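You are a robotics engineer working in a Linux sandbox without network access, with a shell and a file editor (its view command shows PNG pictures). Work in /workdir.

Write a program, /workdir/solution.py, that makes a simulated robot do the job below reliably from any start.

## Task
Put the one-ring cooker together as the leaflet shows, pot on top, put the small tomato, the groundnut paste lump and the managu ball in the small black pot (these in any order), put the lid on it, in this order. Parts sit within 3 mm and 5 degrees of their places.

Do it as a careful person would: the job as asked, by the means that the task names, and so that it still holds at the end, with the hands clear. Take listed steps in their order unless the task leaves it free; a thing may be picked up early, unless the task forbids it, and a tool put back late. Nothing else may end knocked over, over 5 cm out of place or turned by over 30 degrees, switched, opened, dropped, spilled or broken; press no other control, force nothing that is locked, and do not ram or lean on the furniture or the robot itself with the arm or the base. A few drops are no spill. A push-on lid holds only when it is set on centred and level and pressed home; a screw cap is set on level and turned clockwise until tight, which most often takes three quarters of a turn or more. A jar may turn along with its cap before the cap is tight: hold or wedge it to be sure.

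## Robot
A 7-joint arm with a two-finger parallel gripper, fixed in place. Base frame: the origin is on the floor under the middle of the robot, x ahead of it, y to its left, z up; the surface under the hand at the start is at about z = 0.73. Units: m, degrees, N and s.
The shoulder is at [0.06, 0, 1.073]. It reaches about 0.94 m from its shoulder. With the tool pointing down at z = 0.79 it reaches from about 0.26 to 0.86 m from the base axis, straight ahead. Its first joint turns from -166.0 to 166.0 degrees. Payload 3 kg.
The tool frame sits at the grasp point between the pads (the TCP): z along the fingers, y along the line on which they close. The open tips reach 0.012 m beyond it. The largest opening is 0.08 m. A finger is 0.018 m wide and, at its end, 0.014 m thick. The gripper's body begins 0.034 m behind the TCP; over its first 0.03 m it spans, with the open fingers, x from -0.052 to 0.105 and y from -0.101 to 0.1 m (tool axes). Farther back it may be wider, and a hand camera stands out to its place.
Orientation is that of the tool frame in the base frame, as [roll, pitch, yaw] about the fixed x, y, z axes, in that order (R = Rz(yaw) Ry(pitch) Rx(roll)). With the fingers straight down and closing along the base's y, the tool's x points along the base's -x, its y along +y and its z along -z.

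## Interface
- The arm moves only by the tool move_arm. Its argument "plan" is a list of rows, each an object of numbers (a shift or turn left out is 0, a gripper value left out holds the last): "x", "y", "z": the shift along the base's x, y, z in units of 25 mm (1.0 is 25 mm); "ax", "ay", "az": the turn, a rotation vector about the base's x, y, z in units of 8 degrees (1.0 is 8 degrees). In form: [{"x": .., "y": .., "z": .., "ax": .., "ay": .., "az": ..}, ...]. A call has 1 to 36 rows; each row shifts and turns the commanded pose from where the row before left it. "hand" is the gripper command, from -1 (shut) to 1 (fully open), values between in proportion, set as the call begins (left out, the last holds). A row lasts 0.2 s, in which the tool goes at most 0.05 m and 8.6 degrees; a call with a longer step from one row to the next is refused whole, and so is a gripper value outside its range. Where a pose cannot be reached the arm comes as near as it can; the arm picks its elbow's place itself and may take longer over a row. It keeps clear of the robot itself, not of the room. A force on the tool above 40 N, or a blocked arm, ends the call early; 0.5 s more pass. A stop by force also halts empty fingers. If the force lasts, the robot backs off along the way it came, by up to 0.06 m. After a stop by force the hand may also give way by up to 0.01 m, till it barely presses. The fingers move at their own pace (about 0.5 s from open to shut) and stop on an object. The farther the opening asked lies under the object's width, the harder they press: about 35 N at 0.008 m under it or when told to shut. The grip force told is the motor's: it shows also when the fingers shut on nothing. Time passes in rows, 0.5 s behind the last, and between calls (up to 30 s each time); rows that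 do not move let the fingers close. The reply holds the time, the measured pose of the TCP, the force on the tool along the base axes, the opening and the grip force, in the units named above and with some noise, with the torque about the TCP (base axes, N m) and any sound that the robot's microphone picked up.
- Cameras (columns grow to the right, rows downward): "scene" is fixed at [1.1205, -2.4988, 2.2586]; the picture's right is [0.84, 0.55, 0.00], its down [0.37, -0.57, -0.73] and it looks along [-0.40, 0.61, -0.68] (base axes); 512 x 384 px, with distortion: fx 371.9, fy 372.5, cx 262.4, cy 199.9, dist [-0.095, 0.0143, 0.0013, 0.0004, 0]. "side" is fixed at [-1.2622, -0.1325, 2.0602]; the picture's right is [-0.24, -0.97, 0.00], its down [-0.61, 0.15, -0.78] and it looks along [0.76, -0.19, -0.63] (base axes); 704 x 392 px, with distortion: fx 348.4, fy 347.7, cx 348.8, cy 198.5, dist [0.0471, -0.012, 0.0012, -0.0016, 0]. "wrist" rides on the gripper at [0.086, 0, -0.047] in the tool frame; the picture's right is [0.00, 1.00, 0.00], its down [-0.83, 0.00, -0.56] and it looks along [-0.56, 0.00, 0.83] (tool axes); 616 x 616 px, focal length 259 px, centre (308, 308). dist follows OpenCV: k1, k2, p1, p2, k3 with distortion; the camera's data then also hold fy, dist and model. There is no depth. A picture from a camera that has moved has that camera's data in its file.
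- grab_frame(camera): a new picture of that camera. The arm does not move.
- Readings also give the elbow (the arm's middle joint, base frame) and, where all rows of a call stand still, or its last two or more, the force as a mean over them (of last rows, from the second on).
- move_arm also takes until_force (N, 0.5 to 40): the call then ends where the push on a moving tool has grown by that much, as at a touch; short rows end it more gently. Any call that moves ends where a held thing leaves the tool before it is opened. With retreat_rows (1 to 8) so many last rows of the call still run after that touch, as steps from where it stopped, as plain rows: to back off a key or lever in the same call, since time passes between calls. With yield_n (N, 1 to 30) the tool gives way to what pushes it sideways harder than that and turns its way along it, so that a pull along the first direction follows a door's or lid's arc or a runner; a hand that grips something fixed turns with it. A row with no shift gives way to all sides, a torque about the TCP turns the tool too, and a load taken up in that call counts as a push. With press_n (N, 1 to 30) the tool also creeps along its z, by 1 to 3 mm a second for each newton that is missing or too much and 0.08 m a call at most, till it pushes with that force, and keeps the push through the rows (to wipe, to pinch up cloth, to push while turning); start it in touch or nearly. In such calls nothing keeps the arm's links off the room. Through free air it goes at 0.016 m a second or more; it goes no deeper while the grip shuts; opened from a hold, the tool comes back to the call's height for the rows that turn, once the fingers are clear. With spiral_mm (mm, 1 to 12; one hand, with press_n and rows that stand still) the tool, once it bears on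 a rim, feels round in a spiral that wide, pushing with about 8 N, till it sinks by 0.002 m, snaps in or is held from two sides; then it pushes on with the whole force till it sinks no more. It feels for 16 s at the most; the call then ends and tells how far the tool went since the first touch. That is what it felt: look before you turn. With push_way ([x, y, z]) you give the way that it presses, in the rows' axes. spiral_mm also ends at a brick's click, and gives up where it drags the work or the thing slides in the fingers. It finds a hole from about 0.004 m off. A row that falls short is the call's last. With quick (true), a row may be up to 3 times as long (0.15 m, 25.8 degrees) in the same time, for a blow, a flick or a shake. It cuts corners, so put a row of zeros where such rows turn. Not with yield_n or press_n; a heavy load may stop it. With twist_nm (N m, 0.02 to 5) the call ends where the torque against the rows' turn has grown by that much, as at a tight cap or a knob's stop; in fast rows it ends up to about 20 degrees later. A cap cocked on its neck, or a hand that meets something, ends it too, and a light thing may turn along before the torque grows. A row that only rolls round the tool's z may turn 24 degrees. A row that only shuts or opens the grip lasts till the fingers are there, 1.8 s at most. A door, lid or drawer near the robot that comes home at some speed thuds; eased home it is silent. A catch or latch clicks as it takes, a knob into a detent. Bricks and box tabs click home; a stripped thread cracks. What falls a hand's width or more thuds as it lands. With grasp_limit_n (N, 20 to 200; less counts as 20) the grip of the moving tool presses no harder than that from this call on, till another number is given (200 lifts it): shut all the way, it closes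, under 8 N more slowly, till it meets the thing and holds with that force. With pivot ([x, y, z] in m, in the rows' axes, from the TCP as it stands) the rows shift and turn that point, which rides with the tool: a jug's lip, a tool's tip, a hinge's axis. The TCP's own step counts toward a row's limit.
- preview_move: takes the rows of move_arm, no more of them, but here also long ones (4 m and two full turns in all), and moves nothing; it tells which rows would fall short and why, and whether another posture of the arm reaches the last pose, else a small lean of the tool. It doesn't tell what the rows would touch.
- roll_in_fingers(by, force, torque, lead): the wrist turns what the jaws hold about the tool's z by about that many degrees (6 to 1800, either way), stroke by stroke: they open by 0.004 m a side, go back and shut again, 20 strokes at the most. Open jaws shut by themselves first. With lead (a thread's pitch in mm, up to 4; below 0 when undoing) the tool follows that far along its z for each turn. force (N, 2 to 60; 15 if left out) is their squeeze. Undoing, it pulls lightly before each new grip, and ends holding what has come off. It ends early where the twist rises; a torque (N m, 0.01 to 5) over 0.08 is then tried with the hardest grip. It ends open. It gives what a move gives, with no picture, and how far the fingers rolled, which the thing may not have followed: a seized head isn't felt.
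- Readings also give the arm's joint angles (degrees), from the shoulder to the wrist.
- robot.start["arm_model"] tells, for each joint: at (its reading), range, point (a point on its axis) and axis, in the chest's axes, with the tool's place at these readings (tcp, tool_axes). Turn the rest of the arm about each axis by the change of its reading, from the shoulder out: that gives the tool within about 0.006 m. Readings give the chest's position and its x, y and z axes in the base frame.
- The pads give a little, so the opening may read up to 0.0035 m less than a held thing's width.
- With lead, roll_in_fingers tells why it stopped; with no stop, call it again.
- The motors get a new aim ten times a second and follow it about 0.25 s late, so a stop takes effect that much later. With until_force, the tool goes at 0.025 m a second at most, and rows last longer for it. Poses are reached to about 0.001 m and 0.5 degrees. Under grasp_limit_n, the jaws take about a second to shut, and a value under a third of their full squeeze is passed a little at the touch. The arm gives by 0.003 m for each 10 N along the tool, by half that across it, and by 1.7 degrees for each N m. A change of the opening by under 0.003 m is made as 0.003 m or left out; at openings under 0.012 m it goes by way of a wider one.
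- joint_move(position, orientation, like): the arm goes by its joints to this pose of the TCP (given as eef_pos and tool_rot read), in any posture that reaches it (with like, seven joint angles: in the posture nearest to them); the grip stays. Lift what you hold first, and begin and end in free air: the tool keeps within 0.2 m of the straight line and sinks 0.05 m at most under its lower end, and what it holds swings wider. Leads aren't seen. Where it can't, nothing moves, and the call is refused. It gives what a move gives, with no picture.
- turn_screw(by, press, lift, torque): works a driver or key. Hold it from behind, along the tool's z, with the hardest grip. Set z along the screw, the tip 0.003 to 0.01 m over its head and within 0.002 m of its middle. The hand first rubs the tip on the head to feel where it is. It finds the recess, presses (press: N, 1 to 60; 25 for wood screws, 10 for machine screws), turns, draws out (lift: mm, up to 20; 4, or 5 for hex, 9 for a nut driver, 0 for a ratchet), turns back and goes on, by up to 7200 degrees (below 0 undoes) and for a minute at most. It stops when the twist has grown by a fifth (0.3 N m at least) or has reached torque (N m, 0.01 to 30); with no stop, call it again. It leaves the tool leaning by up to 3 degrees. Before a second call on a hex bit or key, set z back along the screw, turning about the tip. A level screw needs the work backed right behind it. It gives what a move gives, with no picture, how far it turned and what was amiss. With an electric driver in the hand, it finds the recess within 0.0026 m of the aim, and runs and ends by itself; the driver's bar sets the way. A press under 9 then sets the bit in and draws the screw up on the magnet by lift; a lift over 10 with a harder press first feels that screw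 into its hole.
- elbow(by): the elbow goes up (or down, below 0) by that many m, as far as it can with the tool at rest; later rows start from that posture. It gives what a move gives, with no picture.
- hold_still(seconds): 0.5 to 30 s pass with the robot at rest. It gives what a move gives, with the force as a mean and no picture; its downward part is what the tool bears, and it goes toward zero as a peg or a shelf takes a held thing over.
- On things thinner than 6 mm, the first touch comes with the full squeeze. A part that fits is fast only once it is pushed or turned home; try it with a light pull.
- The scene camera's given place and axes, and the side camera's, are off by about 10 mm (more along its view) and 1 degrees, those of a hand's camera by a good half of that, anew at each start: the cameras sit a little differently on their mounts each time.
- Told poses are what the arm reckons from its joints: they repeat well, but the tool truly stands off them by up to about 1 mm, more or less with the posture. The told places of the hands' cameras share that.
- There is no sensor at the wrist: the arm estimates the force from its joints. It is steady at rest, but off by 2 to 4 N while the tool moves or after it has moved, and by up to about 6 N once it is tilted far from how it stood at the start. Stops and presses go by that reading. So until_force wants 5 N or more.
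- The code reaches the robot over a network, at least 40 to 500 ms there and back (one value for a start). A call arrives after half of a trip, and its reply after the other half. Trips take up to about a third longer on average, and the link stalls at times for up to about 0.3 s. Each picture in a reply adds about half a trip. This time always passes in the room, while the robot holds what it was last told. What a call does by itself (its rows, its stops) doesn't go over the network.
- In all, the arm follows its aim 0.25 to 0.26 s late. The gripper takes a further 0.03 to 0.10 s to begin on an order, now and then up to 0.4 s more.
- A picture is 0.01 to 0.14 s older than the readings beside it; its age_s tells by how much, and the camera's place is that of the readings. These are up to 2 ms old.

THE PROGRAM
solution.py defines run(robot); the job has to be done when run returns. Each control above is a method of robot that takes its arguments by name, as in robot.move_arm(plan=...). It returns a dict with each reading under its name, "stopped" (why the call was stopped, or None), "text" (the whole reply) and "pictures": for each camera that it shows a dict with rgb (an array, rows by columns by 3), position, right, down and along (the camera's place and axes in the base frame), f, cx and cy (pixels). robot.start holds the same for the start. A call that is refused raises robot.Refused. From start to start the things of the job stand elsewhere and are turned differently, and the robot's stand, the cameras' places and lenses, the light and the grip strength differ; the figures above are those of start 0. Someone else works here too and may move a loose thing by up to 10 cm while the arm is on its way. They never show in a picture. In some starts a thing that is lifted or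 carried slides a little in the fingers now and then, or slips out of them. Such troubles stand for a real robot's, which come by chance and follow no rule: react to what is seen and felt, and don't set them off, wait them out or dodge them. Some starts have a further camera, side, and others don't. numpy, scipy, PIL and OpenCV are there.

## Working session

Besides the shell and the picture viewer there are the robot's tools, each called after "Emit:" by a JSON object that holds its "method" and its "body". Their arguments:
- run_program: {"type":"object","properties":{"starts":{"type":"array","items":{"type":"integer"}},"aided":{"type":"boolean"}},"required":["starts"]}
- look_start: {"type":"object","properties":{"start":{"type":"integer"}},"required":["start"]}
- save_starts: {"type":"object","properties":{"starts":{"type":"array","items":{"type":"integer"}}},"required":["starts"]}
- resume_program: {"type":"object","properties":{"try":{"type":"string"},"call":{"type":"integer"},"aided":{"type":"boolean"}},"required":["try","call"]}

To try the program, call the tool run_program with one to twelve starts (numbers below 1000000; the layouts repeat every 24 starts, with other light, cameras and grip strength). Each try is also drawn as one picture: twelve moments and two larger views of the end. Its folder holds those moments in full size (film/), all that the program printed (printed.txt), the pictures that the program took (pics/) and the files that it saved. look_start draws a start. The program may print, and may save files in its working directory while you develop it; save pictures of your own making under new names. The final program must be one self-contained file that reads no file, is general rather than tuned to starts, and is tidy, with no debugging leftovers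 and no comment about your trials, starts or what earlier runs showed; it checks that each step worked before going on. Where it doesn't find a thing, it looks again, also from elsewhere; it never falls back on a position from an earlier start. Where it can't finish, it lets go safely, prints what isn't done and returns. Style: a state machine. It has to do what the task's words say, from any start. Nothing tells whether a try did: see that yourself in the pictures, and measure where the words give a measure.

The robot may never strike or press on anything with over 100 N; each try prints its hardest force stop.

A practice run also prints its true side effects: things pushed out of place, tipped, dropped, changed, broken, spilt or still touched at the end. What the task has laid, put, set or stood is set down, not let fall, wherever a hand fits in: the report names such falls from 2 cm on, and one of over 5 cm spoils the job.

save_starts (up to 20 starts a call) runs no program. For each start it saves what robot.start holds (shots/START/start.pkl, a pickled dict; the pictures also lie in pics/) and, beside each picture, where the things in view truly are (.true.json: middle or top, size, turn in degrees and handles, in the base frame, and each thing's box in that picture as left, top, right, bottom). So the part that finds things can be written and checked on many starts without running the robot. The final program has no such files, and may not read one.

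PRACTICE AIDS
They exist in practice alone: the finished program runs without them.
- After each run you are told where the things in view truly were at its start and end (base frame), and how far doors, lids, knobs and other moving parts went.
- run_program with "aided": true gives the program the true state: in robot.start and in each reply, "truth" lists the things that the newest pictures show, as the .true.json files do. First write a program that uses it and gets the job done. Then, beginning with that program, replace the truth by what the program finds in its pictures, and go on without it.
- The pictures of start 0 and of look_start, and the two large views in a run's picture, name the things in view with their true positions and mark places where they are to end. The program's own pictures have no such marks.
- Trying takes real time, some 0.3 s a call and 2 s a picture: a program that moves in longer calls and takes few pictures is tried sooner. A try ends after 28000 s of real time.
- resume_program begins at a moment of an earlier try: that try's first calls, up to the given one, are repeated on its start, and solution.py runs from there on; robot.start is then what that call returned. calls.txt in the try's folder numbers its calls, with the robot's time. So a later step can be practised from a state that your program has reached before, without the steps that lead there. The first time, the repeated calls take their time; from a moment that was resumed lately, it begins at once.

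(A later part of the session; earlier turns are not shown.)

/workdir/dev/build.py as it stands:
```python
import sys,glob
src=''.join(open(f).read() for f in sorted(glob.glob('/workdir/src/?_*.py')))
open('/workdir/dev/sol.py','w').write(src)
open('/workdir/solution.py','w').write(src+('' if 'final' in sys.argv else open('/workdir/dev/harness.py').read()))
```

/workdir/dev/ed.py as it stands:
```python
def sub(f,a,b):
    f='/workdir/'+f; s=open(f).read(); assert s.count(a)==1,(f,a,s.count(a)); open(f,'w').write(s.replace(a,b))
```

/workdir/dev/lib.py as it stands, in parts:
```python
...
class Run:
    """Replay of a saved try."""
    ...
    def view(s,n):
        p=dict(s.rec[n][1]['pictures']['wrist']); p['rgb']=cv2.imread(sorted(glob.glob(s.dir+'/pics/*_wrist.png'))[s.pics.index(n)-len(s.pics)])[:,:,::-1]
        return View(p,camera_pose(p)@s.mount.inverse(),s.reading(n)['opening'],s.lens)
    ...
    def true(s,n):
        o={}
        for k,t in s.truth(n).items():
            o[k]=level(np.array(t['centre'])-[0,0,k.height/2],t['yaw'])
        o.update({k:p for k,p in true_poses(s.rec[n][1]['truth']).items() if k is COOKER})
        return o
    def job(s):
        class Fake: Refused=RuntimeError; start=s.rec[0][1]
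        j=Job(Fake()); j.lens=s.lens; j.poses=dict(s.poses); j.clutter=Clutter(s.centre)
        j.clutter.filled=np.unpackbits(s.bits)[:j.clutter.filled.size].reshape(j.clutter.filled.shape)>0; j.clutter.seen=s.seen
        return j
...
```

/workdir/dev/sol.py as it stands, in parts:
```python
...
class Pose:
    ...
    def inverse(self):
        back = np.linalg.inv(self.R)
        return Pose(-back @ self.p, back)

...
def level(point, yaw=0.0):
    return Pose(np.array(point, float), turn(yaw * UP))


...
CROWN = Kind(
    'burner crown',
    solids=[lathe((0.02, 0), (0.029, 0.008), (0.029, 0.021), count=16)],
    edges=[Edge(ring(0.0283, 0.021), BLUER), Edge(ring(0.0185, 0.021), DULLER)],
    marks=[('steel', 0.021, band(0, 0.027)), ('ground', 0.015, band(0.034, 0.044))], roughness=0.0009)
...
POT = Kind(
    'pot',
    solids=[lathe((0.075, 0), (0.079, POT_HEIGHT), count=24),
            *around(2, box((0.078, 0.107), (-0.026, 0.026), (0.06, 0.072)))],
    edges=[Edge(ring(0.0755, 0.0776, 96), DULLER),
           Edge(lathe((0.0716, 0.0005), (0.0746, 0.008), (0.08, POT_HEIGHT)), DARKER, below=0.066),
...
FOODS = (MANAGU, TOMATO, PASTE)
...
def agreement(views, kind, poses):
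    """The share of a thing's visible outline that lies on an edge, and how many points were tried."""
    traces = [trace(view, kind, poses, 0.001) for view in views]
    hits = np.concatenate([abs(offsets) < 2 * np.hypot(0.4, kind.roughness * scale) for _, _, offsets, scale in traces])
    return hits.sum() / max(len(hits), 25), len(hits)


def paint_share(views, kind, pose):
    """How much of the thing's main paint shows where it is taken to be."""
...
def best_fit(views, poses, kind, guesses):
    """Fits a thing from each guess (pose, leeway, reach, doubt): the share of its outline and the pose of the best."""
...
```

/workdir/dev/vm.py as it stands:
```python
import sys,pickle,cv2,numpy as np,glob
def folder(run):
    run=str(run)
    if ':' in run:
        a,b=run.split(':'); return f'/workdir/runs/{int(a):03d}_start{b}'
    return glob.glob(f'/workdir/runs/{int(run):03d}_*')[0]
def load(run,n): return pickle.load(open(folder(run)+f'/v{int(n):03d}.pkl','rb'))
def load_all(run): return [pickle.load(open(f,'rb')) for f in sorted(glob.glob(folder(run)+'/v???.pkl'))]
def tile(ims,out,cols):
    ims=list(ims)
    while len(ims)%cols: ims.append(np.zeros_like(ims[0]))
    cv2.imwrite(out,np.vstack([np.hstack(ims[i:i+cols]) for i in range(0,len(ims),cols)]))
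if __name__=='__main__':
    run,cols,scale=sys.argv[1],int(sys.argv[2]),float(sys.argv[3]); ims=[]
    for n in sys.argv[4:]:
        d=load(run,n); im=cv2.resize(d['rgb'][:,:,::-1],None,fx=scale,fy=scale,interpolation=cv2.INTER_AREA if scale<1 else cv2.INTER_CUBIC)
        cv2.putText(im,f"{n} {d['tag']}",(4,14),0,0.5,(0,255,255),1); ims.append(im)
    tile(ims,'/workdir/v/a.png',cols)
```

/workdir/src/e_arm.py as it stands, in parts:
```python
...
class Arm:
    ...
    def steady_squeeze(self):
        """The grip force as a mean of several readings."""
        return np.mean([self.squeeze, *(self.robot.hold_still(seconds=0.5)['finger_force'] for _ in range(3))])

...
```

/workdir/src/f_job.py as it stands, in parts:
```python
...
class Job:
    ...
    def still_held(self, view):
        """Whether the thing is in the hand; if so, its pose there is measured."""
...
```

```bash
cd /workdir; sed -n 300,600p src/f_job.py; cat dev/harness.py dev/resume.py dev/p_flip2.py dev/lg.sh
```

```text
    def look_round(self, point, distance, count, pitches=(0, 15, 30)):
        """Pictures of a point from so many different sides."""
        terrain, views, spins = self.terrain(None if self.grip is None else self.kind), [], []
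        options = [(spin, looking_at(point, distance + farther, spin, pitch), 30 * farther + 0.02 * abs(pitch - pitches[0]))
                   for spin, pitch, farther in product(azimuth(point) + np.arange(-90, 181, 15), pitches, (0, 0.05, 0.1))]
        options = [(spin, pose, cost + terrain.cost(pose.raised(-0.02), 0.08)) for spin, pose, cost in options
                   if stretch(pose) < FULL_STRETCH and terrain.shortfall(pose(self.load()))[-1] < 0]
        for _ in range(count):
            now = course(self.arm.tool)[3]
            rated = [(cost + 0.005 * abs(spin - now), spin, pose) for spin, pose, cost in options
                     if cost < np.inf and all(abs(spin - other) > 70 for other in spins)]
            if rated:
                _, spin, pose = min(rated, key=lambda option: option[0])
                spins.append(spin)
                if self.travel(pose):
                    views.append(self.look())
        return views or [self.look()]

    def rests(self, kind, anywhere):
        """What the thing may lie on: (height, colours round it, the thing that bounds the place)."""
        rests = [(TABLE + BOARD, ('white', 'table'), None)] if kind in FOODS else []
        if kind not in FOODS or anywhere:
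            rests.append((TABLE, BARE, None))
        if anywhere:
            rests.append((TABLE + DECK, ('brown', 'red', 'black', 'table'), COOKER))
            if kind in FOODS and POT in self.poses:
                rests.append((self.poses[POT].p[2] + POT_FLOOR, tuple(set(PAINTS) - {kind.marks[0][0]}), POT))
            if kind in SEATS and all(parent in self.poses for parent in SEATS[kind].parents):
                rests.append((seat(kind, self.poses, 0).p[2], ('brown', 'red', 'black', 'table'), COOKER))
        return rests

    def sightings(self, views, kind, near, within, anywhere):
        """Where the thing shows within a distance of a point: [(share of its outline, pose)], the likeliest first."""
        found = []
        for height, ground, holder in self.rests(kind, anywhere) if views else []:
            for likeness, pose in spot(views, kind, near, within, height, ground):
                if likeness < (0.2 if holder is POT else 0.3 if kind in FOODS else 0.1):
                    continue
                if holder and gap(pose.p, self.poses[holder].p) > holder.radius:
                    continue
                for leeway, trust in [(resting(kind), 1)] + [(askew(kind), 0.8)] * (anywhere and len(views) > 1):
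                    poses = fit(views, self.poses | {kind: pose}, {kind: leeway}, 0.006)
                    share = agreement(views, kind, poses)[0]
                    if kind in (CROWN, CAP) and has_bore(views, kind, poses[kind]):
                        continue
                    if kind in (CAP, UPTURNED_CAP) and shows_spigot(views, kind, poses[kind]) != (kind in UPTURNED):
                        continue
                    if share > enough(kind) or holder is POT:  # in the black pot the colour alone tells
                        found.append((share * trust * np.sqrt(likeness), share, poses[kind]))
        return [option[1:] for option in sorted(found, key=lambda option: -option[0])]

    def locate(self, views, kind, near, within, anywhere=True, better_than=0):
        """Finds the thing within a distance of a point. True if it was found."""
        for share, pose in self.sightings(views, kind, near, within, anywhere):
            if share > better_than:
                self.shift(kind, pose)
                if self.clutter:
                    self.clutter.forget({kind: self.poses[kind]})
                return True
        return False

    def locate_either_side(self, views, near, within):
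        """Finds the thing being worked on, whichever way up it lies. True if it was found."""
        sides = [kind for kind in (self.kind, OTHER_SIDE.get(self.kind)) if kind]
        for kind in sorted(sides, key=lambda side: side in UPTURNED):
            if self.locate(views, kind, near, within):
                self.kind = kind
                return True
        return False

    def shift(self, kind, pose):
        """Notes a thing's new pose; what stands on the cooker goes with it."""
        if kind is COOKER:
            pose = level(pose.p, self.poses[COOKER].yaw + wrap(pose.yaw - self.poses[COOKER].yaw, 90))
            for part in self.done:
                self.poses[part] = pose @ self.poses[COOKER].inverse() @ self.poses[part]
        self.poses[kind] = pose

    def track(self, views, kind):
        """Measures a thing that should be about where it was, or else looks close by. True if it was seen."""
        guesses = [(self.poses[kind], resting(kind), 0.006, 0), (self.poses[kind], askew(kind), 0.006, 0.08)]
        share, pose = best_fit(views, self.poses, kind, guesses[:len(views)])
        share *= paint_share(views, kind, pose) > 0.2
        if share < 0.75 and self.locate(views, kind, self.poses[kind].p, 0.13, len(views) > 1, better_than=share + 0.1):
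            return True
        if share > enough(kind):
            self.shift(kind, pose)
        return share > enough(kind)

    def measure(self, views, kinds):
        """Makes the poses of things that stand still more exact, as far as they show."""
        for kind in kinds:
            leeway = Leeway((0.001, 0.001, 1e-5), (1e-3, 1e-3, 1) if kind.period else NO_TURN)
            poses = fit(views, self.poses, {kind: leeway}, 0.003)
            share, tried = agreement(views, kind, poses)
            if share > enough(kind) and tried > 30:
                old, new = self.poses[kind], poses[kind]
                trust = 0.25 if kind is COOKER and self.done else 1  # only its ring is sharp, and that gets covered
                self.shift(kind, level(old.p + trust * (new.p - old.p), old.yaw + trust * wrap(new.yaw - old.yaw)))

    def seated(self, kind, tolerance):
        pose = self.poses[kind]
        place = seat(kind, self.poses, pose.yaw)
        twist = abs(wrap(pose.yaw - place.yaw)) if kind.period else 0
        return gap(pose.p, place.p) < tolerance and abs(pose.p[2] - place.p[2]) < 0.0025 and max(pose.tilt, twist) < 3.5

    def still_held(self, view):
        """Whether the thing is in the hand; if so, its pose there is measured."""
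        kind = self.kind
        if kind not in FOODS and self.arm.opening < 0.5 * HELD_WIDTH[kind]:
            return False
        give = {POT: (2, 0.5, 4), **dict.fromkeys(FOODS, NO_TURN)}.get(kind, (0.3, 0.5, 1))
        steady = Leeway((0.0012, 0.0008, 0.001), give, view.tool)
        slid = Leeway((0.004, 0.001, 0.005), NO_TURN if kind in FOODS else (give[0], 6, 5), view.tool)
        guesses = [(view.tool @ level(np.zeros(3), twist) @ self.grip, *trial)
                   for twist in ((0, -4, 4) if kind is POT else (0,))
                   for trial in ((steady, 0.002, 0), (slid, 0.006 + 0.08 * kind.radius, 0.12))]
        share, pose = best_fit([view], self.poses, kind, guesses)
        if kind in FOODS and share < 0.5 and self.arm.steady_squeeze() < 0.3:
            return False
        if share > enough(kind) - 0.15:
            self.poses[kind] = by_its_teeth(view, pose) if kind is CROWN else pose
            self.grip = view.tool.inverse() @ self.poses[kind]
        return True

    # -------------------------------------------------------------- planning and moving

    def terrain(self, without=None):
        return Terrain(self.clutter, {kind: pose for kind, pose in self.poses.items() if kind is not without})

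    def shunned(self, tool):
        """A cost for poses like those that the arm did not get to."""
        return 4 * sum(gap(tool.p, other.p) < 0.03 and tool.angle_to(other) < 20 for other in self.failed)

    def best_landing(self, hand, terrain, start):
        spin = course(start)[3]
        rated = [(cost + self.shunned(tool) + 0.004 * abs(course(tool)[3] - spin), tool)
                 for cost, tool in landings(self.kind, hand, self.poses, terrain) if cost < np.inf]
        return min(rated, key=lambda option: option[0], default=(np.inf, None))

    def rated_ways(self, ways, pose, terrain):
        """The ways to bring the hand to a thing with their costs, the best first."""
        tools = [pose @ way.hand for way in ways]
        costs = [way.cost + terrain.cost(tool, way.opening) + self.shunned(tool) for way, tool in zip(ways, tools)]
        return sorted(zip(costs, ways), key=lambda option: option[0])

    def plan(self):
        """The way to hold the thing that leaves most room, both where it lies and where it is to go."""
        terrain, pose = self.terrain(self.kind), self.poses[self.kind]
        rated = self.rated_ways(self.ways[self.kind], pose, terrain)
        if rated[0][0] > TIGHT and self.kind in (*OTHER_SIDE, LID) and pose.p[2] < TABLE + 0.005:
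            way = self.plan_drag(rated[0][0], terrain)
            if way is not None:
                return way
        lowest, best = np.inf, None
        for cost, way in rated[:120 if self.kind in SEATS else 1]:
            if cost >= lowest:
                break
            cost += self.best_landing(way.grip.inverse(), terrain, pose @ way.hand)[0]
            if cost < lowest:
                lowest, best = cost, way
        return best

    def plan_drag(self, present, terrain):
        """A way to draw the thing over free table to where a grasp costs less than at present, or None."""
        kind, pose, middle = self.kind, self.poses[self.kind], self.workplace()
        goals, shares = [], np.linspace(0.2, 1, 5)
        for length, heading in product((0.03, 0.06, 0.09), range(0, 360, 30)):
            drag = length * unit(heading)
            free = all(terrain.shortfall(pose(kind.points) + share * drag)[0] < 0 for share in shares)
            if free and gap(pose.p + drag, middle) < gap(pose.p, middle) + 0.02:
                goals.append((self.rated_ways(self.ways[kind][1::6], pose.moved(drag), terrain)[0][0] + 15 * length, drag))
        ways = self.rated_ways([*presses(kind)], pose, terrain)[:40]
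        options = [(after + max(cost, *(terrain.cost((pose @ way.hand).moved(share * drag), 0) for share in shares)), way, drag)
                   for after, drag in sorted(goals, key=lambda goal: goal[0])[:5] for cost, way in ways]
        cost, way, drag = min(options, key=lambda option: option[0], default=(np.inf, None, None))
        return Grasp(way.hand, 0, cost, drag=drag) if cost < present else None

    def has_room(self, target):
        """Whether the arm, with its elbow as it stands, will keep clear of things at a pose."""
        points = arm_points(target, [swivel(self.arm.tool, self.arm.elbow)])
        return self.terrain(self.kind).shortfall(points)[0] < 0.004

    def load(self):
        """Points under the fingers and what they hold, in the tool frame."""
        held = [] if self.grip is None else [self.grip(underside(self.kind))]
        return np.vstack([finger_points(0.03), finger_points(0.08), *held])

    def travel(self, target, pace=0.04, **options):
        """Goes to a pose: up, across over everything on the way, and down."""
        start, load = self.arm.tool, self.load()
        if gap(start.p, target.p) < 0.006 and start.angle_to(target) < 7:
            return self.arm.go(target, pace=min(pace, 0.02), **options)
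        terrain = self.terrain(None if self.grip is None else self.kind)
        height = max(pose.p[2] + terrain.shortfall(np.vstack([arm_points(pose, (-40, -20, 0, 20, 40)), pose(load)]))[-1]
                     for pose in between(start, target, np.linspace(0, 1, 40)))
        stops = [pose.raised(max(0, height - pose.p[2])) for pose in (start, target)]
        if not self.arm.go(*stops, pace=pace, **options):
            return False
        self.arm.raise_elbow()
        return height <= target.p[2] or self.arm.go(target, pace=pace)

    def touch_down(self, hand, slack):
        """Lowers the hand till it bears on something. True if that is at most `slack` above the pose."""
        above = hand.raised(0.012)
        if not (self.arm.go(above, pace=0.005, until_force=12) and self.arm.settle(above)):
            return False
        self.arm.go(self.arm.tool.raised(-0.02), pace=0.001, until_force=5)
        return self.arm.stopped and self.arm.tool.p[2] - hand.p[2] < slack

    def straddle(self, hand):
        """Lowers the open fingers to either side of a thing. True if they got there."""
        return self.arm.go(hand.raised(0.033), hand, pace=0.004, until_force=8) and self.arm.settle(hand)

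    def take_firmly(self):
        self.arm.shut(20 if self.kind in UPTURNED else 100)  # a disc has to swivel between the pads as it is turned over
        return abs(self.arm.opening - HELD_WIDTH[self.kind]) < 0.003

    def take_gently(self, hand):
        """Narrows the jaws on a food by their smallest step, each time from a wider opening, until they lift it.

        Jaws that are held up on their way press too hard. So once they touch a firm food,
        they are set above it and slid down over it.
        """
        arm, above = self.arm, hand.raised(0.015)
        widest, needed, firm = FOOD_HOLD[self.kind]
        arm.set_opening(widest)
        width, squeeze = arm.opening, 0
        for _ in range(14):
            sliding = firm and squeeze > 0.4
            arm.set_opening(width + 6 * JAW_STEP)
            if sliding:
                arm.go(above, pace=0.01)
            arm.set_opening(width - JAW_STEP)
            width = max(arm.opening, width - 2 * JAW_STEP)
            if sliding and arm.settle(above):
                arm.go(hand, pace=0.001, until_force=8)
            if arm.tool.p[2] > hand.p[2] + 0.004:
                return False
            squeeze = arm.steady_squeeze()
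            if squeeze > 0.7 * needed:
                arm.go(hand.raised(0.008), pace=0.002)
                if arm.steady_squeeze() > needed:
                    return True
                arm.go(hand, pace=0.002, until_force=8)
        return False

    def lower_part(self):
        """True if the part has come to bear at the height of its seat."""
        slack = 0.003 if self.visits[State.SET_DOWN, self.kind] < 3 else 0.008
        return self.touch_down(self.goal, slack) and self.arm.opening > 0.5 * HELD_WIDTH[self.kind]

    def lower_food(self):
        """True if the hand has gone about as deep into the pot as it can."""
        if self.arm.go(self.goal.raised(0.012), pace=0.004, until_force=7):
            self.arm.go(self.goal.raised(-0.0025), pace=0.0015, until_force=5)
        return self.arm.tool.p[2] - self.goal.p[2] < 0.012


def enough(kind):
    """The share of a thing's outline that has to be seen for it to count as found."""
    return 0.6 if kind in (*OTHER_SIDE, LID) else 0.45


def underside(kind):
    return np.vstack([kind.points, lattice((-1, 1), (-1, 1), 0, 0.25) * kind.radius * 0.7])


def run(robot):
    Job(robot).run()


# ================================================================== development harness
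import sys, pickle, time, traceback
_NAMES={'one-ring cooker':COOKER,'burner crown':CROWN,'little burner cap':CAP,'square pan support':SUPPORT,'small black pot':POT,'steel pot lid':LID,'small tomato':TOMATO,'groundnut paste lump':PASTE,'managu ball':MANAGU}
class _Spy:
    def __init__(s,robot):
        s.r=robot; s.start=robot.start; s.Refused=robot.Refused; s.n=0; s.rec=[]; s.truth={}; s.keep(robot.start,'start',{})
    def keep(s,r,name,kw):
        d={k:v for k,v in r.items() if k not in('pictures','arm_model')}
        d['pictures']={c:{k:v for k,v in p.items() if k!='rgb'} for c,p in (r.get('pictures') or {}).items()}
        s.rec.append((name,d))
        s.fresh=set()
        for t in (r.get('truth') or []) if d['pictures'] else []:
            if t['name'] in _NAMES and 'centre' in t: s.truth[_NAMES[t['name']]]=t; s.fresh.add(_NAMES[t['name']])
    def __getattr__(s,name):
        def call(**kw):
            r=getattr(s.r,name)(**kw); s.n+=1; s.keep(r,name,kw)
            if name=='grab_frame': print(f'  #{s.n} PIC')
            else:
                t=Pose(np.array(r['eef_pos']),Rotation.from_euler('xyz',r['tool_rot'],degrees=True).as_matrix()); c=course(t)
                print(f"  #{s.n} {r['time_s']}s n{len(kw.get('plan',[]))}",{k:round(v,3) for k,v in kw.items() if k!='plan' and np.isscalar(v)} or '',r['eef_pos'],f"s{c[3]-c[0]:.0f} p{c[4]:.1f} r{c[5]:.1f} w{r['opening']} g{r['finger_force']} F{r['force']}",('STOP '+r['stopped'][:70]) if r['stopped'] else '', ' '.join('STOP '+l for l in r['text'].split('\n') if 'leant' in l or 'sound' in l or 'thud' in l), f"el{swivel(t,np.array(r['elbow'])):.0f}" if name=='elbow' or abs(swivel(t,np.array(r['elbow'])))>25 else '', r.get('sound') or r.get('sounds') or '')
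            return r
        return call
def _p(p): return f"{np.round(p.p,4).tolist()} y{p.yaw:.1f} t{p.tilt:.1f}"
def _err(job,k):
    t=job.arm.robot.truth.get(k)
    if t is None or k not in job.poses or k not in job.arm.robot.fresh: return ''
    p=job.poses[k]; c=p([-0.002 if k is COOKER else 0,0,k.height/2 if k is not COOKER else 0.039])
    return f"err{np.round((c-t['centre'])*1000,1).tolist()} dy{wrap(p.yaw-t['yaw'],k.period or 15):.1f} tt{t['tilt']}"
def _ag(v,k,j): return '%.2f/%d'%agreement(v,k,j.poses)+' c%.2f'%paint_share(v,k,j.poses[k])
def _wrap(name,after):
    f=getattr(Job,name)
    def g(self,*a,**kw):
        t=time.process_time(); r=f(self,*a,**kw); after(self,a,r,time.process_time()-t); return r
    setattr(Job,name,g)
def _state(name):
    def after(j,a,r,t):
        print(f"== {name} {j.kind.name if j.kind else ''} -> {r.name} cpu{t:.1f}")
        if name=='survey':
            pickle.dump((j.lens.mount.p,j.lens.mount.R,j.lens.table,j.arm.bias,{k.name:(p.p,p.R) for k,p in j.poses.items()},np.packbits(j.clutter.filled),j.clutter.seen,j.workplace()),open('survey.pkl','wb'))
            print('bias',np.round(j.arm.bias*1000,2),np.round((j.arm.mount.p-CAMERA)*1000,2))
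            print('mount',np.round(j.lens.mount.p*1000,2),np.round(Rotation.from_matrix(j.lens.mount.R).as_rotvec(degrees=True),2))
            j.arm.robot.fresh=set(j.arm.robot.truth)
            for k,p in j.poses.items(): print('   ',k.name,_p(p),_err(j,k))
    _wrap(name,after)
for _s in State:
    if _s is not State.END: _state(_s.name.lower())
_wrap('track',lambda j,a,r,t:print('   track',a[1].name,r,_p(j.poses[a[1]]),_ag(a[0],a[1],j),_err(j,a[1])))
_wrap('locate',lambda j,a,r,t:print('   locate',a[1].name,r,*((_p(j.poses[a[1]]),_ag(a[0],a[1],j),_err(j,a[1])) if r else ())))
_wrap('measure',lambda j,a,r,t:[print('   measure',k.name,_p(j.poses[k]),_ag(a[0],k,j),_err(j,k)) for k in a[1]])
_wrap('still_held',lambda j,a,r,t:print('   held',r,_p(j.poses[j.kind]),'slid',np.round((j.grip.p-j.way.grip.p)*1000,1),_ag([a[0]],j.kind,j),_err(j,j.kind)))
_wrap('seated',lambda j,a,r,t:print('   seated',a[0].name,r,np.round((j.poses[a[0]].p-seat(a[0],j.poses,0).p)*1000,1),_p(j.poses[a[0]])))
_wrap('plan',lambda j,a,r,t:print('   plan',r and (np.round(course(j.poses[j.kind]@r.hand),3).tolist(),round(float(j.terrain(j.kind).cost(j.poses[j.kind]@r.hand,r.opening)),2),r.drag),f'cpu{t:.1f}'))
def run(robot):
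    out=sys.stdout; sys.stdout=open('log.txt','w',buffering=1); spy=_Spy(robot); job=Job(spy)
    try: job.run()
    except Exception: traceback.print_exc(file=sys.stdout); print('CRASH',file=out)
    pickle.dump(spy.rec,open('rec.pkl','wb')); sys.stdout=out
    print('done',len(job.done),'calls',spy.n,{f'{s.name}:{k.name if k else ""}':n for (s,k),n in job.visits.items() if n>1 and s in VISITS or s in(State.SEARCH,State.RECOVER,State.NUDGE)})
"""resume.py RUN ndone probe.py : solution.py = src + harness + embedded survey + probe"""
import sys,zlib,base64,subprocess
from vm import folder
subprocess.run(['python3','/workdir/dev/build.py'])
blob=base64.b64encode(zlib.compress(open(folder(sys.argv[1])+'/survey.pkl','rb').read())).decode()
open('/workdir/solution.py','a').write(open('/workdir/dev/shim.py').read()+f'''
import zlib,base64
def resumed(robot):
    spy=_Spy(_Shim(robot)); j=Job(spy); K={{k.name:k for k in _NAMES.values()}}
    raw=zlib.decompress(base64.b64decode({blob!r})); open('survey.pkl','wb').write(raw)
    mp,mR,table,bias,P,bits,seen,centre=pickle.loads(raw)
    j.lens.mount=Pose(mp,mR); j.lens.table=table; j.lens.calibrated=True
    j.poses={{K[k]:Pose(*v) for k,v in P.items()}}; j.clutter=Clutter(centre)
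    j.clutter.filled=np.unpackbits(bits)[:j.clutter.filled.size].reshape(j.clutter.filled.shape)>0; j.clutter.seen=seen
    for k in JOB[:{sys.argv[2]}]:
        if k not in FOODS: j.poses[k]=seat(k,j.poses,0)
        j.done.append(k)
    j.kind=JOB[{sys.argv[2]}]
    return j
def run(robot):
    out=sys.stdout; sys.stdout=open('log.txt','w',buffering=1); j=resumed(robot)
    def say(*a): print(*a,file=out); print('>>',*a)
    try: probe(j,say)
    except Exception: traceback.print_exc(file=out)
    pickle.dump(j.arm.robot.rec,open('rec.pkl','wb')); sys.stdout=out
def tru(j,k):
    j.arm.picture(j.lens); t=j.arm.robot.truth.get(k)
    return (t['centre'],t['tilt']) if k in j.arm.robot.fresh else None
'''+open(sys.argv[3]).read())
def steps(j,state,until):
    for _ in range(60):
        name=state.name.lower(); state=getattr(j,name)()
        if name in until or state is State.FINISH: return state
def upturn(j,kind,mid,say):
    """flips an upright disc by the turn-over move"""
    global UPTURNED
    keep=UPTURNED,j.ways[kind]; UPTURNED=(kind,); j.kind=kind; j.ways[kind]=[*pinches((0,0,mid),0.005,0.074,range(0,360,10),(43,50),(-3,0,3))]
    s=steps(j,State.APPROACH,('turn_over',)); UPTURNED,j.ways[kind]=keep; say(s,tru(j,kind))
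def probe(j,say):
    upturn(j,CROWN,0.0145,say)
    c=j.poses[CROWN].p; j.look_round(np.r_[c[:2],0.76],0.33,3); j.look_round(np.r_[c[:2],0.74],0.17,3); say(tru(j,CROWN))
#!/bin/bash
# lg.sh run:start from-pattern to-pattern [all]
d=$(printf "/workdir/runs/%03d_start%s" ${1%%:*} ${1##*:})
sed -n "/$2/,/$3/p" $d/log.txt | grep -v PIC | sed -e "s/STOP stopped in /STOP /; s/the force on the tool changed by as much as was.*/touch/; s/np.float64//; s/{'until_force': \(.\)}/uf\1/; s/{'hand': \([-0-9.]*\)}/h\1/" | if [ -n "$4" ]; then cat; else grep -v '^  #.*\]  $'; fi | cut -c1-165
```

```bash
cd /workdir/dev; cat t_held.py lib.py; ./lg.sh 57:130 "== choose" "== verify" | head -60
```

```text
import sys,glob,re
for run in sys.argv[1:]:
  for d in sorted(glob.glob(f'/workdir/runs/{run}_*')):
    n=0; kind=''
    for l in open(d+'/log.txt'):
        m=re.match(r'  #(\d+)',l)
        if m: n=m[1]
        if l.startswith('== choose'): kind=l.split('->')[0][10:]
        m=re.search(r'held True .* slid \[(.*?)\] ([\d.]+)/.*err\[(.*?)\] .*tt(\d+)',l)
        if m:
            e=[float(x) for x in m[3].split(',')]; s=[float(x) for x in m[1].split()]
            if max(map(abs,e))>3.2 or max(map(abs,s))>3: print(d[-12:],n,kind,l.split('slid')[1].strip())
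import sys,glob,json,types,time
sys.path.insert(0,'/workdir/dev')
from vm import *
def source(): return ''.join(open(f).read() for f in sorted(glob.glob('/workdir/src/?_*.py')))
open('/workdir/dev/sol.py','w').write(source())
from sol import *
NAMES={'one-ring cooker':COOKER,'burner crown':CROWN,'little burner cap':CAP,'square pan support':SUPPORT,'small black pot':POT,'steel pot lid':LID,'small tomato':TOMATO,'groundnut paste lump':PASTE,'managu ball':MANAGU}
def tool_of(r): return Pose(np.array(r['eef_pos']),Rotation.from_euler('xyz',r['tool_rot'],degrees=True).as_matrix())
def view_of(d,mount): 
    v=View(d,tool_of(d['reading']),d['reading']['opening'],mount); v.tag=d.get('tag'); return v
def true_poses(T):
    o={}
    for t in (T.values() if isinstance(T,dict) else T):
        k=NAMES.get(t['name'])
        if k and 'centre' in t:
            p=np.array([*t['centre'][:2],t['foot_top_z'][0]]); yaw=t['yaw']
            if k is COOKER: yaw+=90; p+=0.002*unit(yaw)
            o[k]=level(p,yaw)
    return o
STARTS=[48,49,51,53,57,58,61,62,65,66,67,71]
def survey(s,mount=None):
    mount=mount or Lens()
    return [view_of(d,mount) for d in load_all(f'10:{s}')],true_poses(json.load(open(folder(f'10:{s}')+'/truth.json'))),mount
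def show(ims,cols,out='/workdir/v/a.png'): tile([np.uint8(np.clip(i,0,255))[:,:,::-1] for i in ims],out,cols)

def draw(v,poses,reach=0.001,zoom=1,kinds=None):
    im=cv2.resize(255*(v.rgb/255)**0.8,None,fx=zoom,fy=zoom,interpolation=cv2.INTER_CUBIC)
    e=cv2.Canny(np.uint8(cv2.resize(v.clear,None,fx=zoom,fy=zoom)*255),50,100)>0; im[e]=(255,255,0)
    for k in kinds or poses:
        P,n,o,sc=trace(v,k,poses,reach); px=(v.project(P)+0.5)*zoom
        for p,oo,s in zip(px,o,sc):
            x,y=int(p[0]),int(p[1]); im[y:y+2,x:x+2]=(0,255,0) if abs(oo)<2*np.hypot(0.4,k.roughness*s) else (255,0,255)
    return im
def mstr(m): return f"{np.round(m.p*1000,2)} {np.round(Rotation.from_matrix(m.R).as_rotvec(degrees=True),3)}"
KINDS={k.name:k for k in NAMES.values()}
def calibrated(s):
    V,T,L=survey(s); m,P=pickle.load(open('/workdir/dev/cal10.pkl','rb'))[s]
    L.mount=m; L.calibrated=True
    for v in V: v.mask_hand()
    return V,{KINDS[k]:p for k,p in P.items()},T,L
COL={'table':(0,120,0),'steel':(120,160,255),'black':(40,40,40),'brown':(140,70,0),'white':(255,255,255),'red':(255,0,0),'leaf':(0,255,0),'tan':(255,200,0)}
def classes(v):
    im=sum(v.paints[k][...,None]*np.array(c) for k,c in COL.items()); return im+(1-sum(v.paints.values()))[...,None]*np.array([160,0,160])

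class Run:
    """Replay of a saved try."""
    def __init__(s,name):
        s.dir=folder(name); s.rec=pickle.load(open(s.dir+'/rec.pkl','rb'))
        mp,mR,table,s.bias,P,s.bits,s.seen,s.centre=pickle.load(open(s.dir+'/survey.pkl','rb'))
        s.lens=Lens(); s.lens.mount=Pose(mp,mR); s.lens.table=table; s.lens.calibrated=True
        s.poses={KINDS[k]:Pose(*v) for k,v in P.items()}
        d=s.rec[0][1]; s.mount=Pose(CAMERA,tool_of(d).R.T@camera_pose(d['pictures']['wrist']).R)
        s.pics=[i for i,(n,d) in enumerate(s.rec) if n=='grab_frame']
    def reading(s,n): return next(d for _,d in s.rec[n::-1] if 'eef_pos' in d)
    def view(s,n):
        p=dict(s.rec[n][1]['pictures']['wrist']); p['rgb']=cv2.imread(sorted(glob.glob(s.dir+'/pics/*_wrist.png'))[s.pics.index(n)-len(s.pics)])[:,:,::-1]
        return View(p,camera_pose(p)@s.mount.inverse(),s.reading(n)['opening'],s.lens)
    def truth(s,n): return {NAMES[t['name']]:t for t in s.rec[n][1].get('truth') or [] if t['name'] in NAMES and 'centre' in t}
    def true(s,n):
        o={}
        for k,t in s.truth(n).items():
            o[k]=level(np.array(t['centre'])-[0,0,k.height/2],t['yaw'])
        o.update({k:p for k,p in true_poses(s.rec[n][1]['truth']).items() if k is COOKER})
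        return o
    def job(s):
        class Fake: Refused=RuntimeError; start=s.rec[0][1]
        j=Job(Fake()); j.lens=s.lens; j.poses=dict(s.poses); j.clutter=Clutter(s.centre)
        j.clutter.filled=np.unpackbits(s.bits)[:j.clutter.filled.size].reshape(j.clutter.filled.shape)>0; j.clutter.seen=s.seen
        return j
def crop(v,poses,k,zoom=3,half=100,reach=0.001,kinds=None,plain=False):
    im=draw(v,poses,reach,zoom,kinds or [k]) if not plain else cv2.resize(255*(v.rgb/255)**0.8,None,fx=zoom,fy=zoom,interpolation=cv2.INTER_CUBIC)
    c=np.clip(v.project(poses[k]([0,0,k.height/2])),half,616-half).astype(int)
    return im[(c[1]-half)*zoom:(c[1]+half)*zoom,(c[0]-half)*zoom:(c[0]+half)*zoom]
== choose burner crown -> APPROACH cpu0.0
   plan ([-34.777, 0.75, 0.749, -110.0, 0.0, -0.0], 0.7, None) cpu0.6
  #20 53.8s n9 h0.85 [0.6769, -0.4273, 0.8495] s-75 p0.1 r0.1 w0.0742 g0.0 F[-0.7, -1.2, -0.5]   el-47 
  #21 55.6s n0 {'by': 0.2} [0.6764, -0.428, 0.8497] s-75 p0.1 r0.1 w0.0742 g0.0 F[0.2, -0.8, -2.6]   el-13 
   track burner crown True [0.6759, -0.4268, 0.73] y-0.0 t0.0 1.00/130 c0.77 err[-0.1, 0.2, 0.5] dy6.0 tt0
  #23 58.4s n7 h0.85 [0.6759, -0.4261, 0.7887] s-75 p0.1 r0.1 w0.0742 g0.0 F[-2.1, -0.7, -0.9]    
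   locate cooker False
   track burner crown True [0.6767, -0.4264, 0.73] y-0.0 t0.0 0.95/111 c0.68 err[0.7, 0.6, 0.5] dy6.0 tt0
== approach burner crown -> GRASP cpu1.2
  #25 62.5s n13 uf8 [0.6776, -0.4259, 0.7483] s-75 p0.1 r0.1 w0.0742 g0.0 F[-3.6, -0.7, -0.2]    
  #26 63.9s n3  [0.6775, -0.426, 0.7497] s-75 p0.1 r0.1 w0.0742 g0.0 F[-3.5, -0.5, -1.1]    
  #27 65.3s n3  [0.6774, -0.4259, 0.7486] s-75 p-0.3 r0.0 w0.0742 g0.0 F[-4.6, -0.1, -0.4]    
  #28 66.9s n3 h-1.0 [0.6775, -0.4259, 0.7485] s-75 p-0.3 r0.0 w0.0569 g29.5 F[-4.6, 0.0, -0.4]    
== grasp burner crown -> CARRY cpu0.0
  #29 69.1s n7  [0.6769, -0.4258, 0.7682] s-75 p-0.3 r-0.1 w0.0554 g29.7 F[-0.3, -1.0, -1.7]    
  #30 73.4s n17  [0.5168, -0.5441, 0.8612] s-30 p-0.3 r0.2 w0.0554 g29.6 F[1.1, -0.3, -1.7]    
== carry burner crown -> LINE_UP cpu0.1
   held True [0.5164, -0.5447, 0.8421] y29.8 t0.3 slid [0. 0. 0.] 0.35/114 c0.37 err[0.4, 0.4, 10.6] dy4.8 tt0
   measure cooker [0.5163, -0.545, 0.73] y-45.0 t0.0 0.91/317 c0.57 err[-0.1, -0.6, 0.0] dy0.0 tt0
== line_up burner crown -> SET_DOWN cpu0.3
  #32 76.8s n10 {'until_force': 12} [0.5168, -0.5447, 0.8227] s-30 p-0.0 r-0.0 w0.0554 g29.8 F[0.8, 0.1, -0.6]    
  #33 78.5s n23 uf5 [0.5169, -0.5448, 0.8213] s-30 p-0.1 r-0.0 w0.0554 g30.0 F[0.3, -0.8, -0.4] STOP row 4: touch
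== set_down burner crown -> RECOVER cpu0.0
  #34 80.4s n6  [0.517, -0.5458, 0.8617] s-30 p0.3 r0.1 w0.0554 g30.1 F[0.9, -0.8, -1.2]    
   held True [0.5164, -0.5464, 0.8427] y30.2 t0.3 slid [0. 0. 0.] 0.39/114 c0.37 err[-0.6, -0.4, 10.2] dy5.2 tt0
  #36 83.8s n9  [0.5002, -0.4456, 1.0135] s-34 p0.1 r-0.0 w0.0554 g29.6 F[-1.3, 0.1, -0.9]    
  #38 88.0s n14  [0.417, -0.5361, 1.013] s51 p-0.3 r-0.0 w0.0554 g30.1 F[-1.0, -1.1, -0.5]    
   locate cooker False
   track cooker True [0.516, -0.5454, 0.73] y-45.0 t0.0 0.69/561 c0.62 err[-0.4, -1.0, 0.0] dy0.0 tt0
== recover burner crown -> CARRY cpu1.8
  #40 91.7s n7  [0.417, -0.5356, 1.0328] s51 p-0.3 r-0.0 w0.0554 g29.8 F[0.4, -2.3, -1.2]    
  #41 93.9s n13  [0.4685, -0.5428, 0.9424] s24 p-0.1 r-0.2 w0.0 g23.8 F[0.5, -0.9, -1.1] STOP row 7: the held thing left the tool; the commanded pose is  STOP heard:
== carry burner crown -> RECOVER cpu0.1
  #42 95.9s n6  [0.4684, -0.5427, 0.9825] s24 p-0.2 r-0.2 w0.0 g23.4 F[-1.3, -0.5, -1.3]    
   held False [0.468, -0.5431, 0.9632] y81.0 t0.3 slid [0. 0. 0.] 0.53/36 c0.05 err[7.0, 1.9, 173.7] dy1.0 tt5
== recover burner crown -> LOSS cpu0.2
  #44 98.2s n3 h1.0 [0.4683, -0.5428, 0.9824] s24 p-0.2 r-0.2 w0.0799 g0.0 F[-1.5, -0.6, -1.3]    
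== loss burner crown -> SEARCH cpu0.0
  #45 100.6s n7  [0.3767, -0.5032, 0.9861] s34 p-0.0 r-0.2 w0.0799 g0.0 F[-1.3, -0.9, -0.9]    
  #47 104.8s n14  [0.483, -0.4441, 0.9855] s-52 p-0.0 r0.4 w0.0799 g0.0 F[-0.3, -2.4, -1.1]    
  #49 111.2s n25  [0.4066, -0.6213, 0.9857] s113 p0.1 r-0.3 w0.0799 g0.2 F[1.9, -0.1, 1.1]    
   locate burner crown True [0.4602, -0.5465, 0.788] y0.0 t0.0 0.89/300 c0.84 err[-0.8, -1.5, -1.5] dy-5.0 tt5
== search burner crown -> APPROACH cpu1.5
   plan ([-53.658, 0.678, 0.812, 10.0, 22.0, -3.0], 1.4, None) cpu0.7
  #51 116.8s n13 h0.85 [0.4624, -0.5452, 0.9124] s64 p21.9 r-2.6 w0.0738 g0.0 F[-0.5, -0.5, 1.5]    
   track burner crown True [0.4593, -0.5463, 0.788] y-0.0 t0.0 0.90/140 c0.82 err[-1.7, -1.3, -1.5] dy-5.0 tt5
  #53 119.7s n7 h0.85 [0.4617, -0.5462, 0.852] s64 p21.8 r-3.3 w0.0738 g0.0 F[-0.6, -2.0, 0.9]    
   track burner crown True [0.4592, -0.546, 0.788] y-0.0 t0.0 0.81/135 c0.86 err[-1.8, -1.0, -1.5] dy-5.0 tt5
== approach burner crown -> GRASP cpu1.3
  #55 123.7s n13 uf8 [0.4619, -0.5452, 0.8116] s64 p22.0 r-2.7 w0.0738 g0.1 F[0.1, -0.9, 0.5]    
  #56 125.3s n3 h-1.0 [0.4619, -0.5451, 0.8117] s64 p22.0 r-2.7 w0.0569 g30.2 F[0.0, -0.8, 0.6]    
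== grasp burner crown -> CARRY cpu0.0
  #57 127.5s n7  [0.4617, -0.5449, 0.8313] s64 p22.0 r-2.7 w0.0569 g29.4 F[-0.7, -0.9, -1.4]    
  #58 132.1s n19  [0.5166, -0.5429, 0.8667] s164 p21.9 r-3.1 w0.0569 g30.0 F[-1.2, 0.7, -0.1]    
== carry burner crown -> LINE_UP cpu0.1
   held True [0.5164, -0.5455, 0.8426] y108.8 t0.2 slid [-0.3 -0.  -0.2] 0.70/135 c0.54 err[0.4, -2.4, -1.9] dy-1.2 tt5
   measure cooker [0.5161, -0.5462, 0.73] y-45.0 t0.0 0.97/343 c0.57 err[-0.3, -1.7, 0.0] dy-0.0 tt0
  #60 134.2s n3  [0.5162, -0.5433, 0.8655] s161 p21.9 r-3.1 w0.0569 g29.3 F[-0.1, 0.7, -1.1]    
   held True [0.5158, -0.5452, 0.8414] y105.3 t0.2 slid [-0.6 -0.2 -0.2] 0.68/135 c0.56 err[0.9, -2.2, -2.1] dy-0.7 tt5
   measure cooker [0.516, -0.5459, 0.73] y-45.0 t0.0 0.97/344 c0.57 err[-0.4, -1.4, 0.0] dy-0.0 tt0
```

```bash
cd /workdir/dev; python3 - <<'E'
from ed import sub
sub('src/f_job.py','''        guesses = [(view.tool @ level(np.zeros(3), twist) @ self.grip, *trial)
                   for twist in ((0, -4, 4) if kind is POT else (0,))
                   for trial in ((steady, 0.002, 0), (slid, 0.006 + 0.08 * kind.radius, 0.12))]
        share, pose = best_fit([view], self.poses, kind, guesses)
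        if kind in FOODS and share < 0.5 and self.arm.steady_squeeze() < 0.3:
            return False
''','''        trials = ((0, steady, 0.002, 0), (0, slid, 0.006 + 0.08 * kind.radius, 0.12), (0.01, slid, 0.004, 0.14))
        guesses = [(view.tool @ level([0, 0, out], twist) @ self.grip, *trial)
                   for twist in ((0, -4, 4) if kind is POT else (0,)) for out, *trial in trials]
        share, pose = best_fit([view], self.poses, kind, guesses)
        if kind in FOODS and min(share, 2.5 * paint_share([view], kind, pose)) < 0.5 and self.arm.steady_squeeze() < 0.3:
            return False
''')
E
cat > t_h2.py <<'E'
from lib import *
r=Run('57:130'); j=r.job(); j.kind=CROWN
for n in (31,35):
    v=r.view(n); T=r.true(n)
    j.grip=v.tool.inverse()@level(T[CROWN].p+[0,0,0.0106],0); j.arm.opening=0.0554; j.arm.tool=v.tool
    j.poses[CROWN]=v.tool@j.grip
    print(j.still_held(v), (j.poses[CROWN].p-T[CROWN].p)*1000, j.poses[CROWN].tilt, agreement([v],CROWN,j.poses))
E
python3 t_h2.py
```

```text
True [ 0.10833871 -0.52891562 -0.23609537] 0.30586612177042655 (np.float64(0.9553571428571429), 112)
True [-0.51624913  0.60362169  0.36709192] 0.683994654742953 (np.float64(0.9292035398230089), 113)
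```

```bash
cd /workdir; python3 dev/build.py
```

```text
(no output)
```

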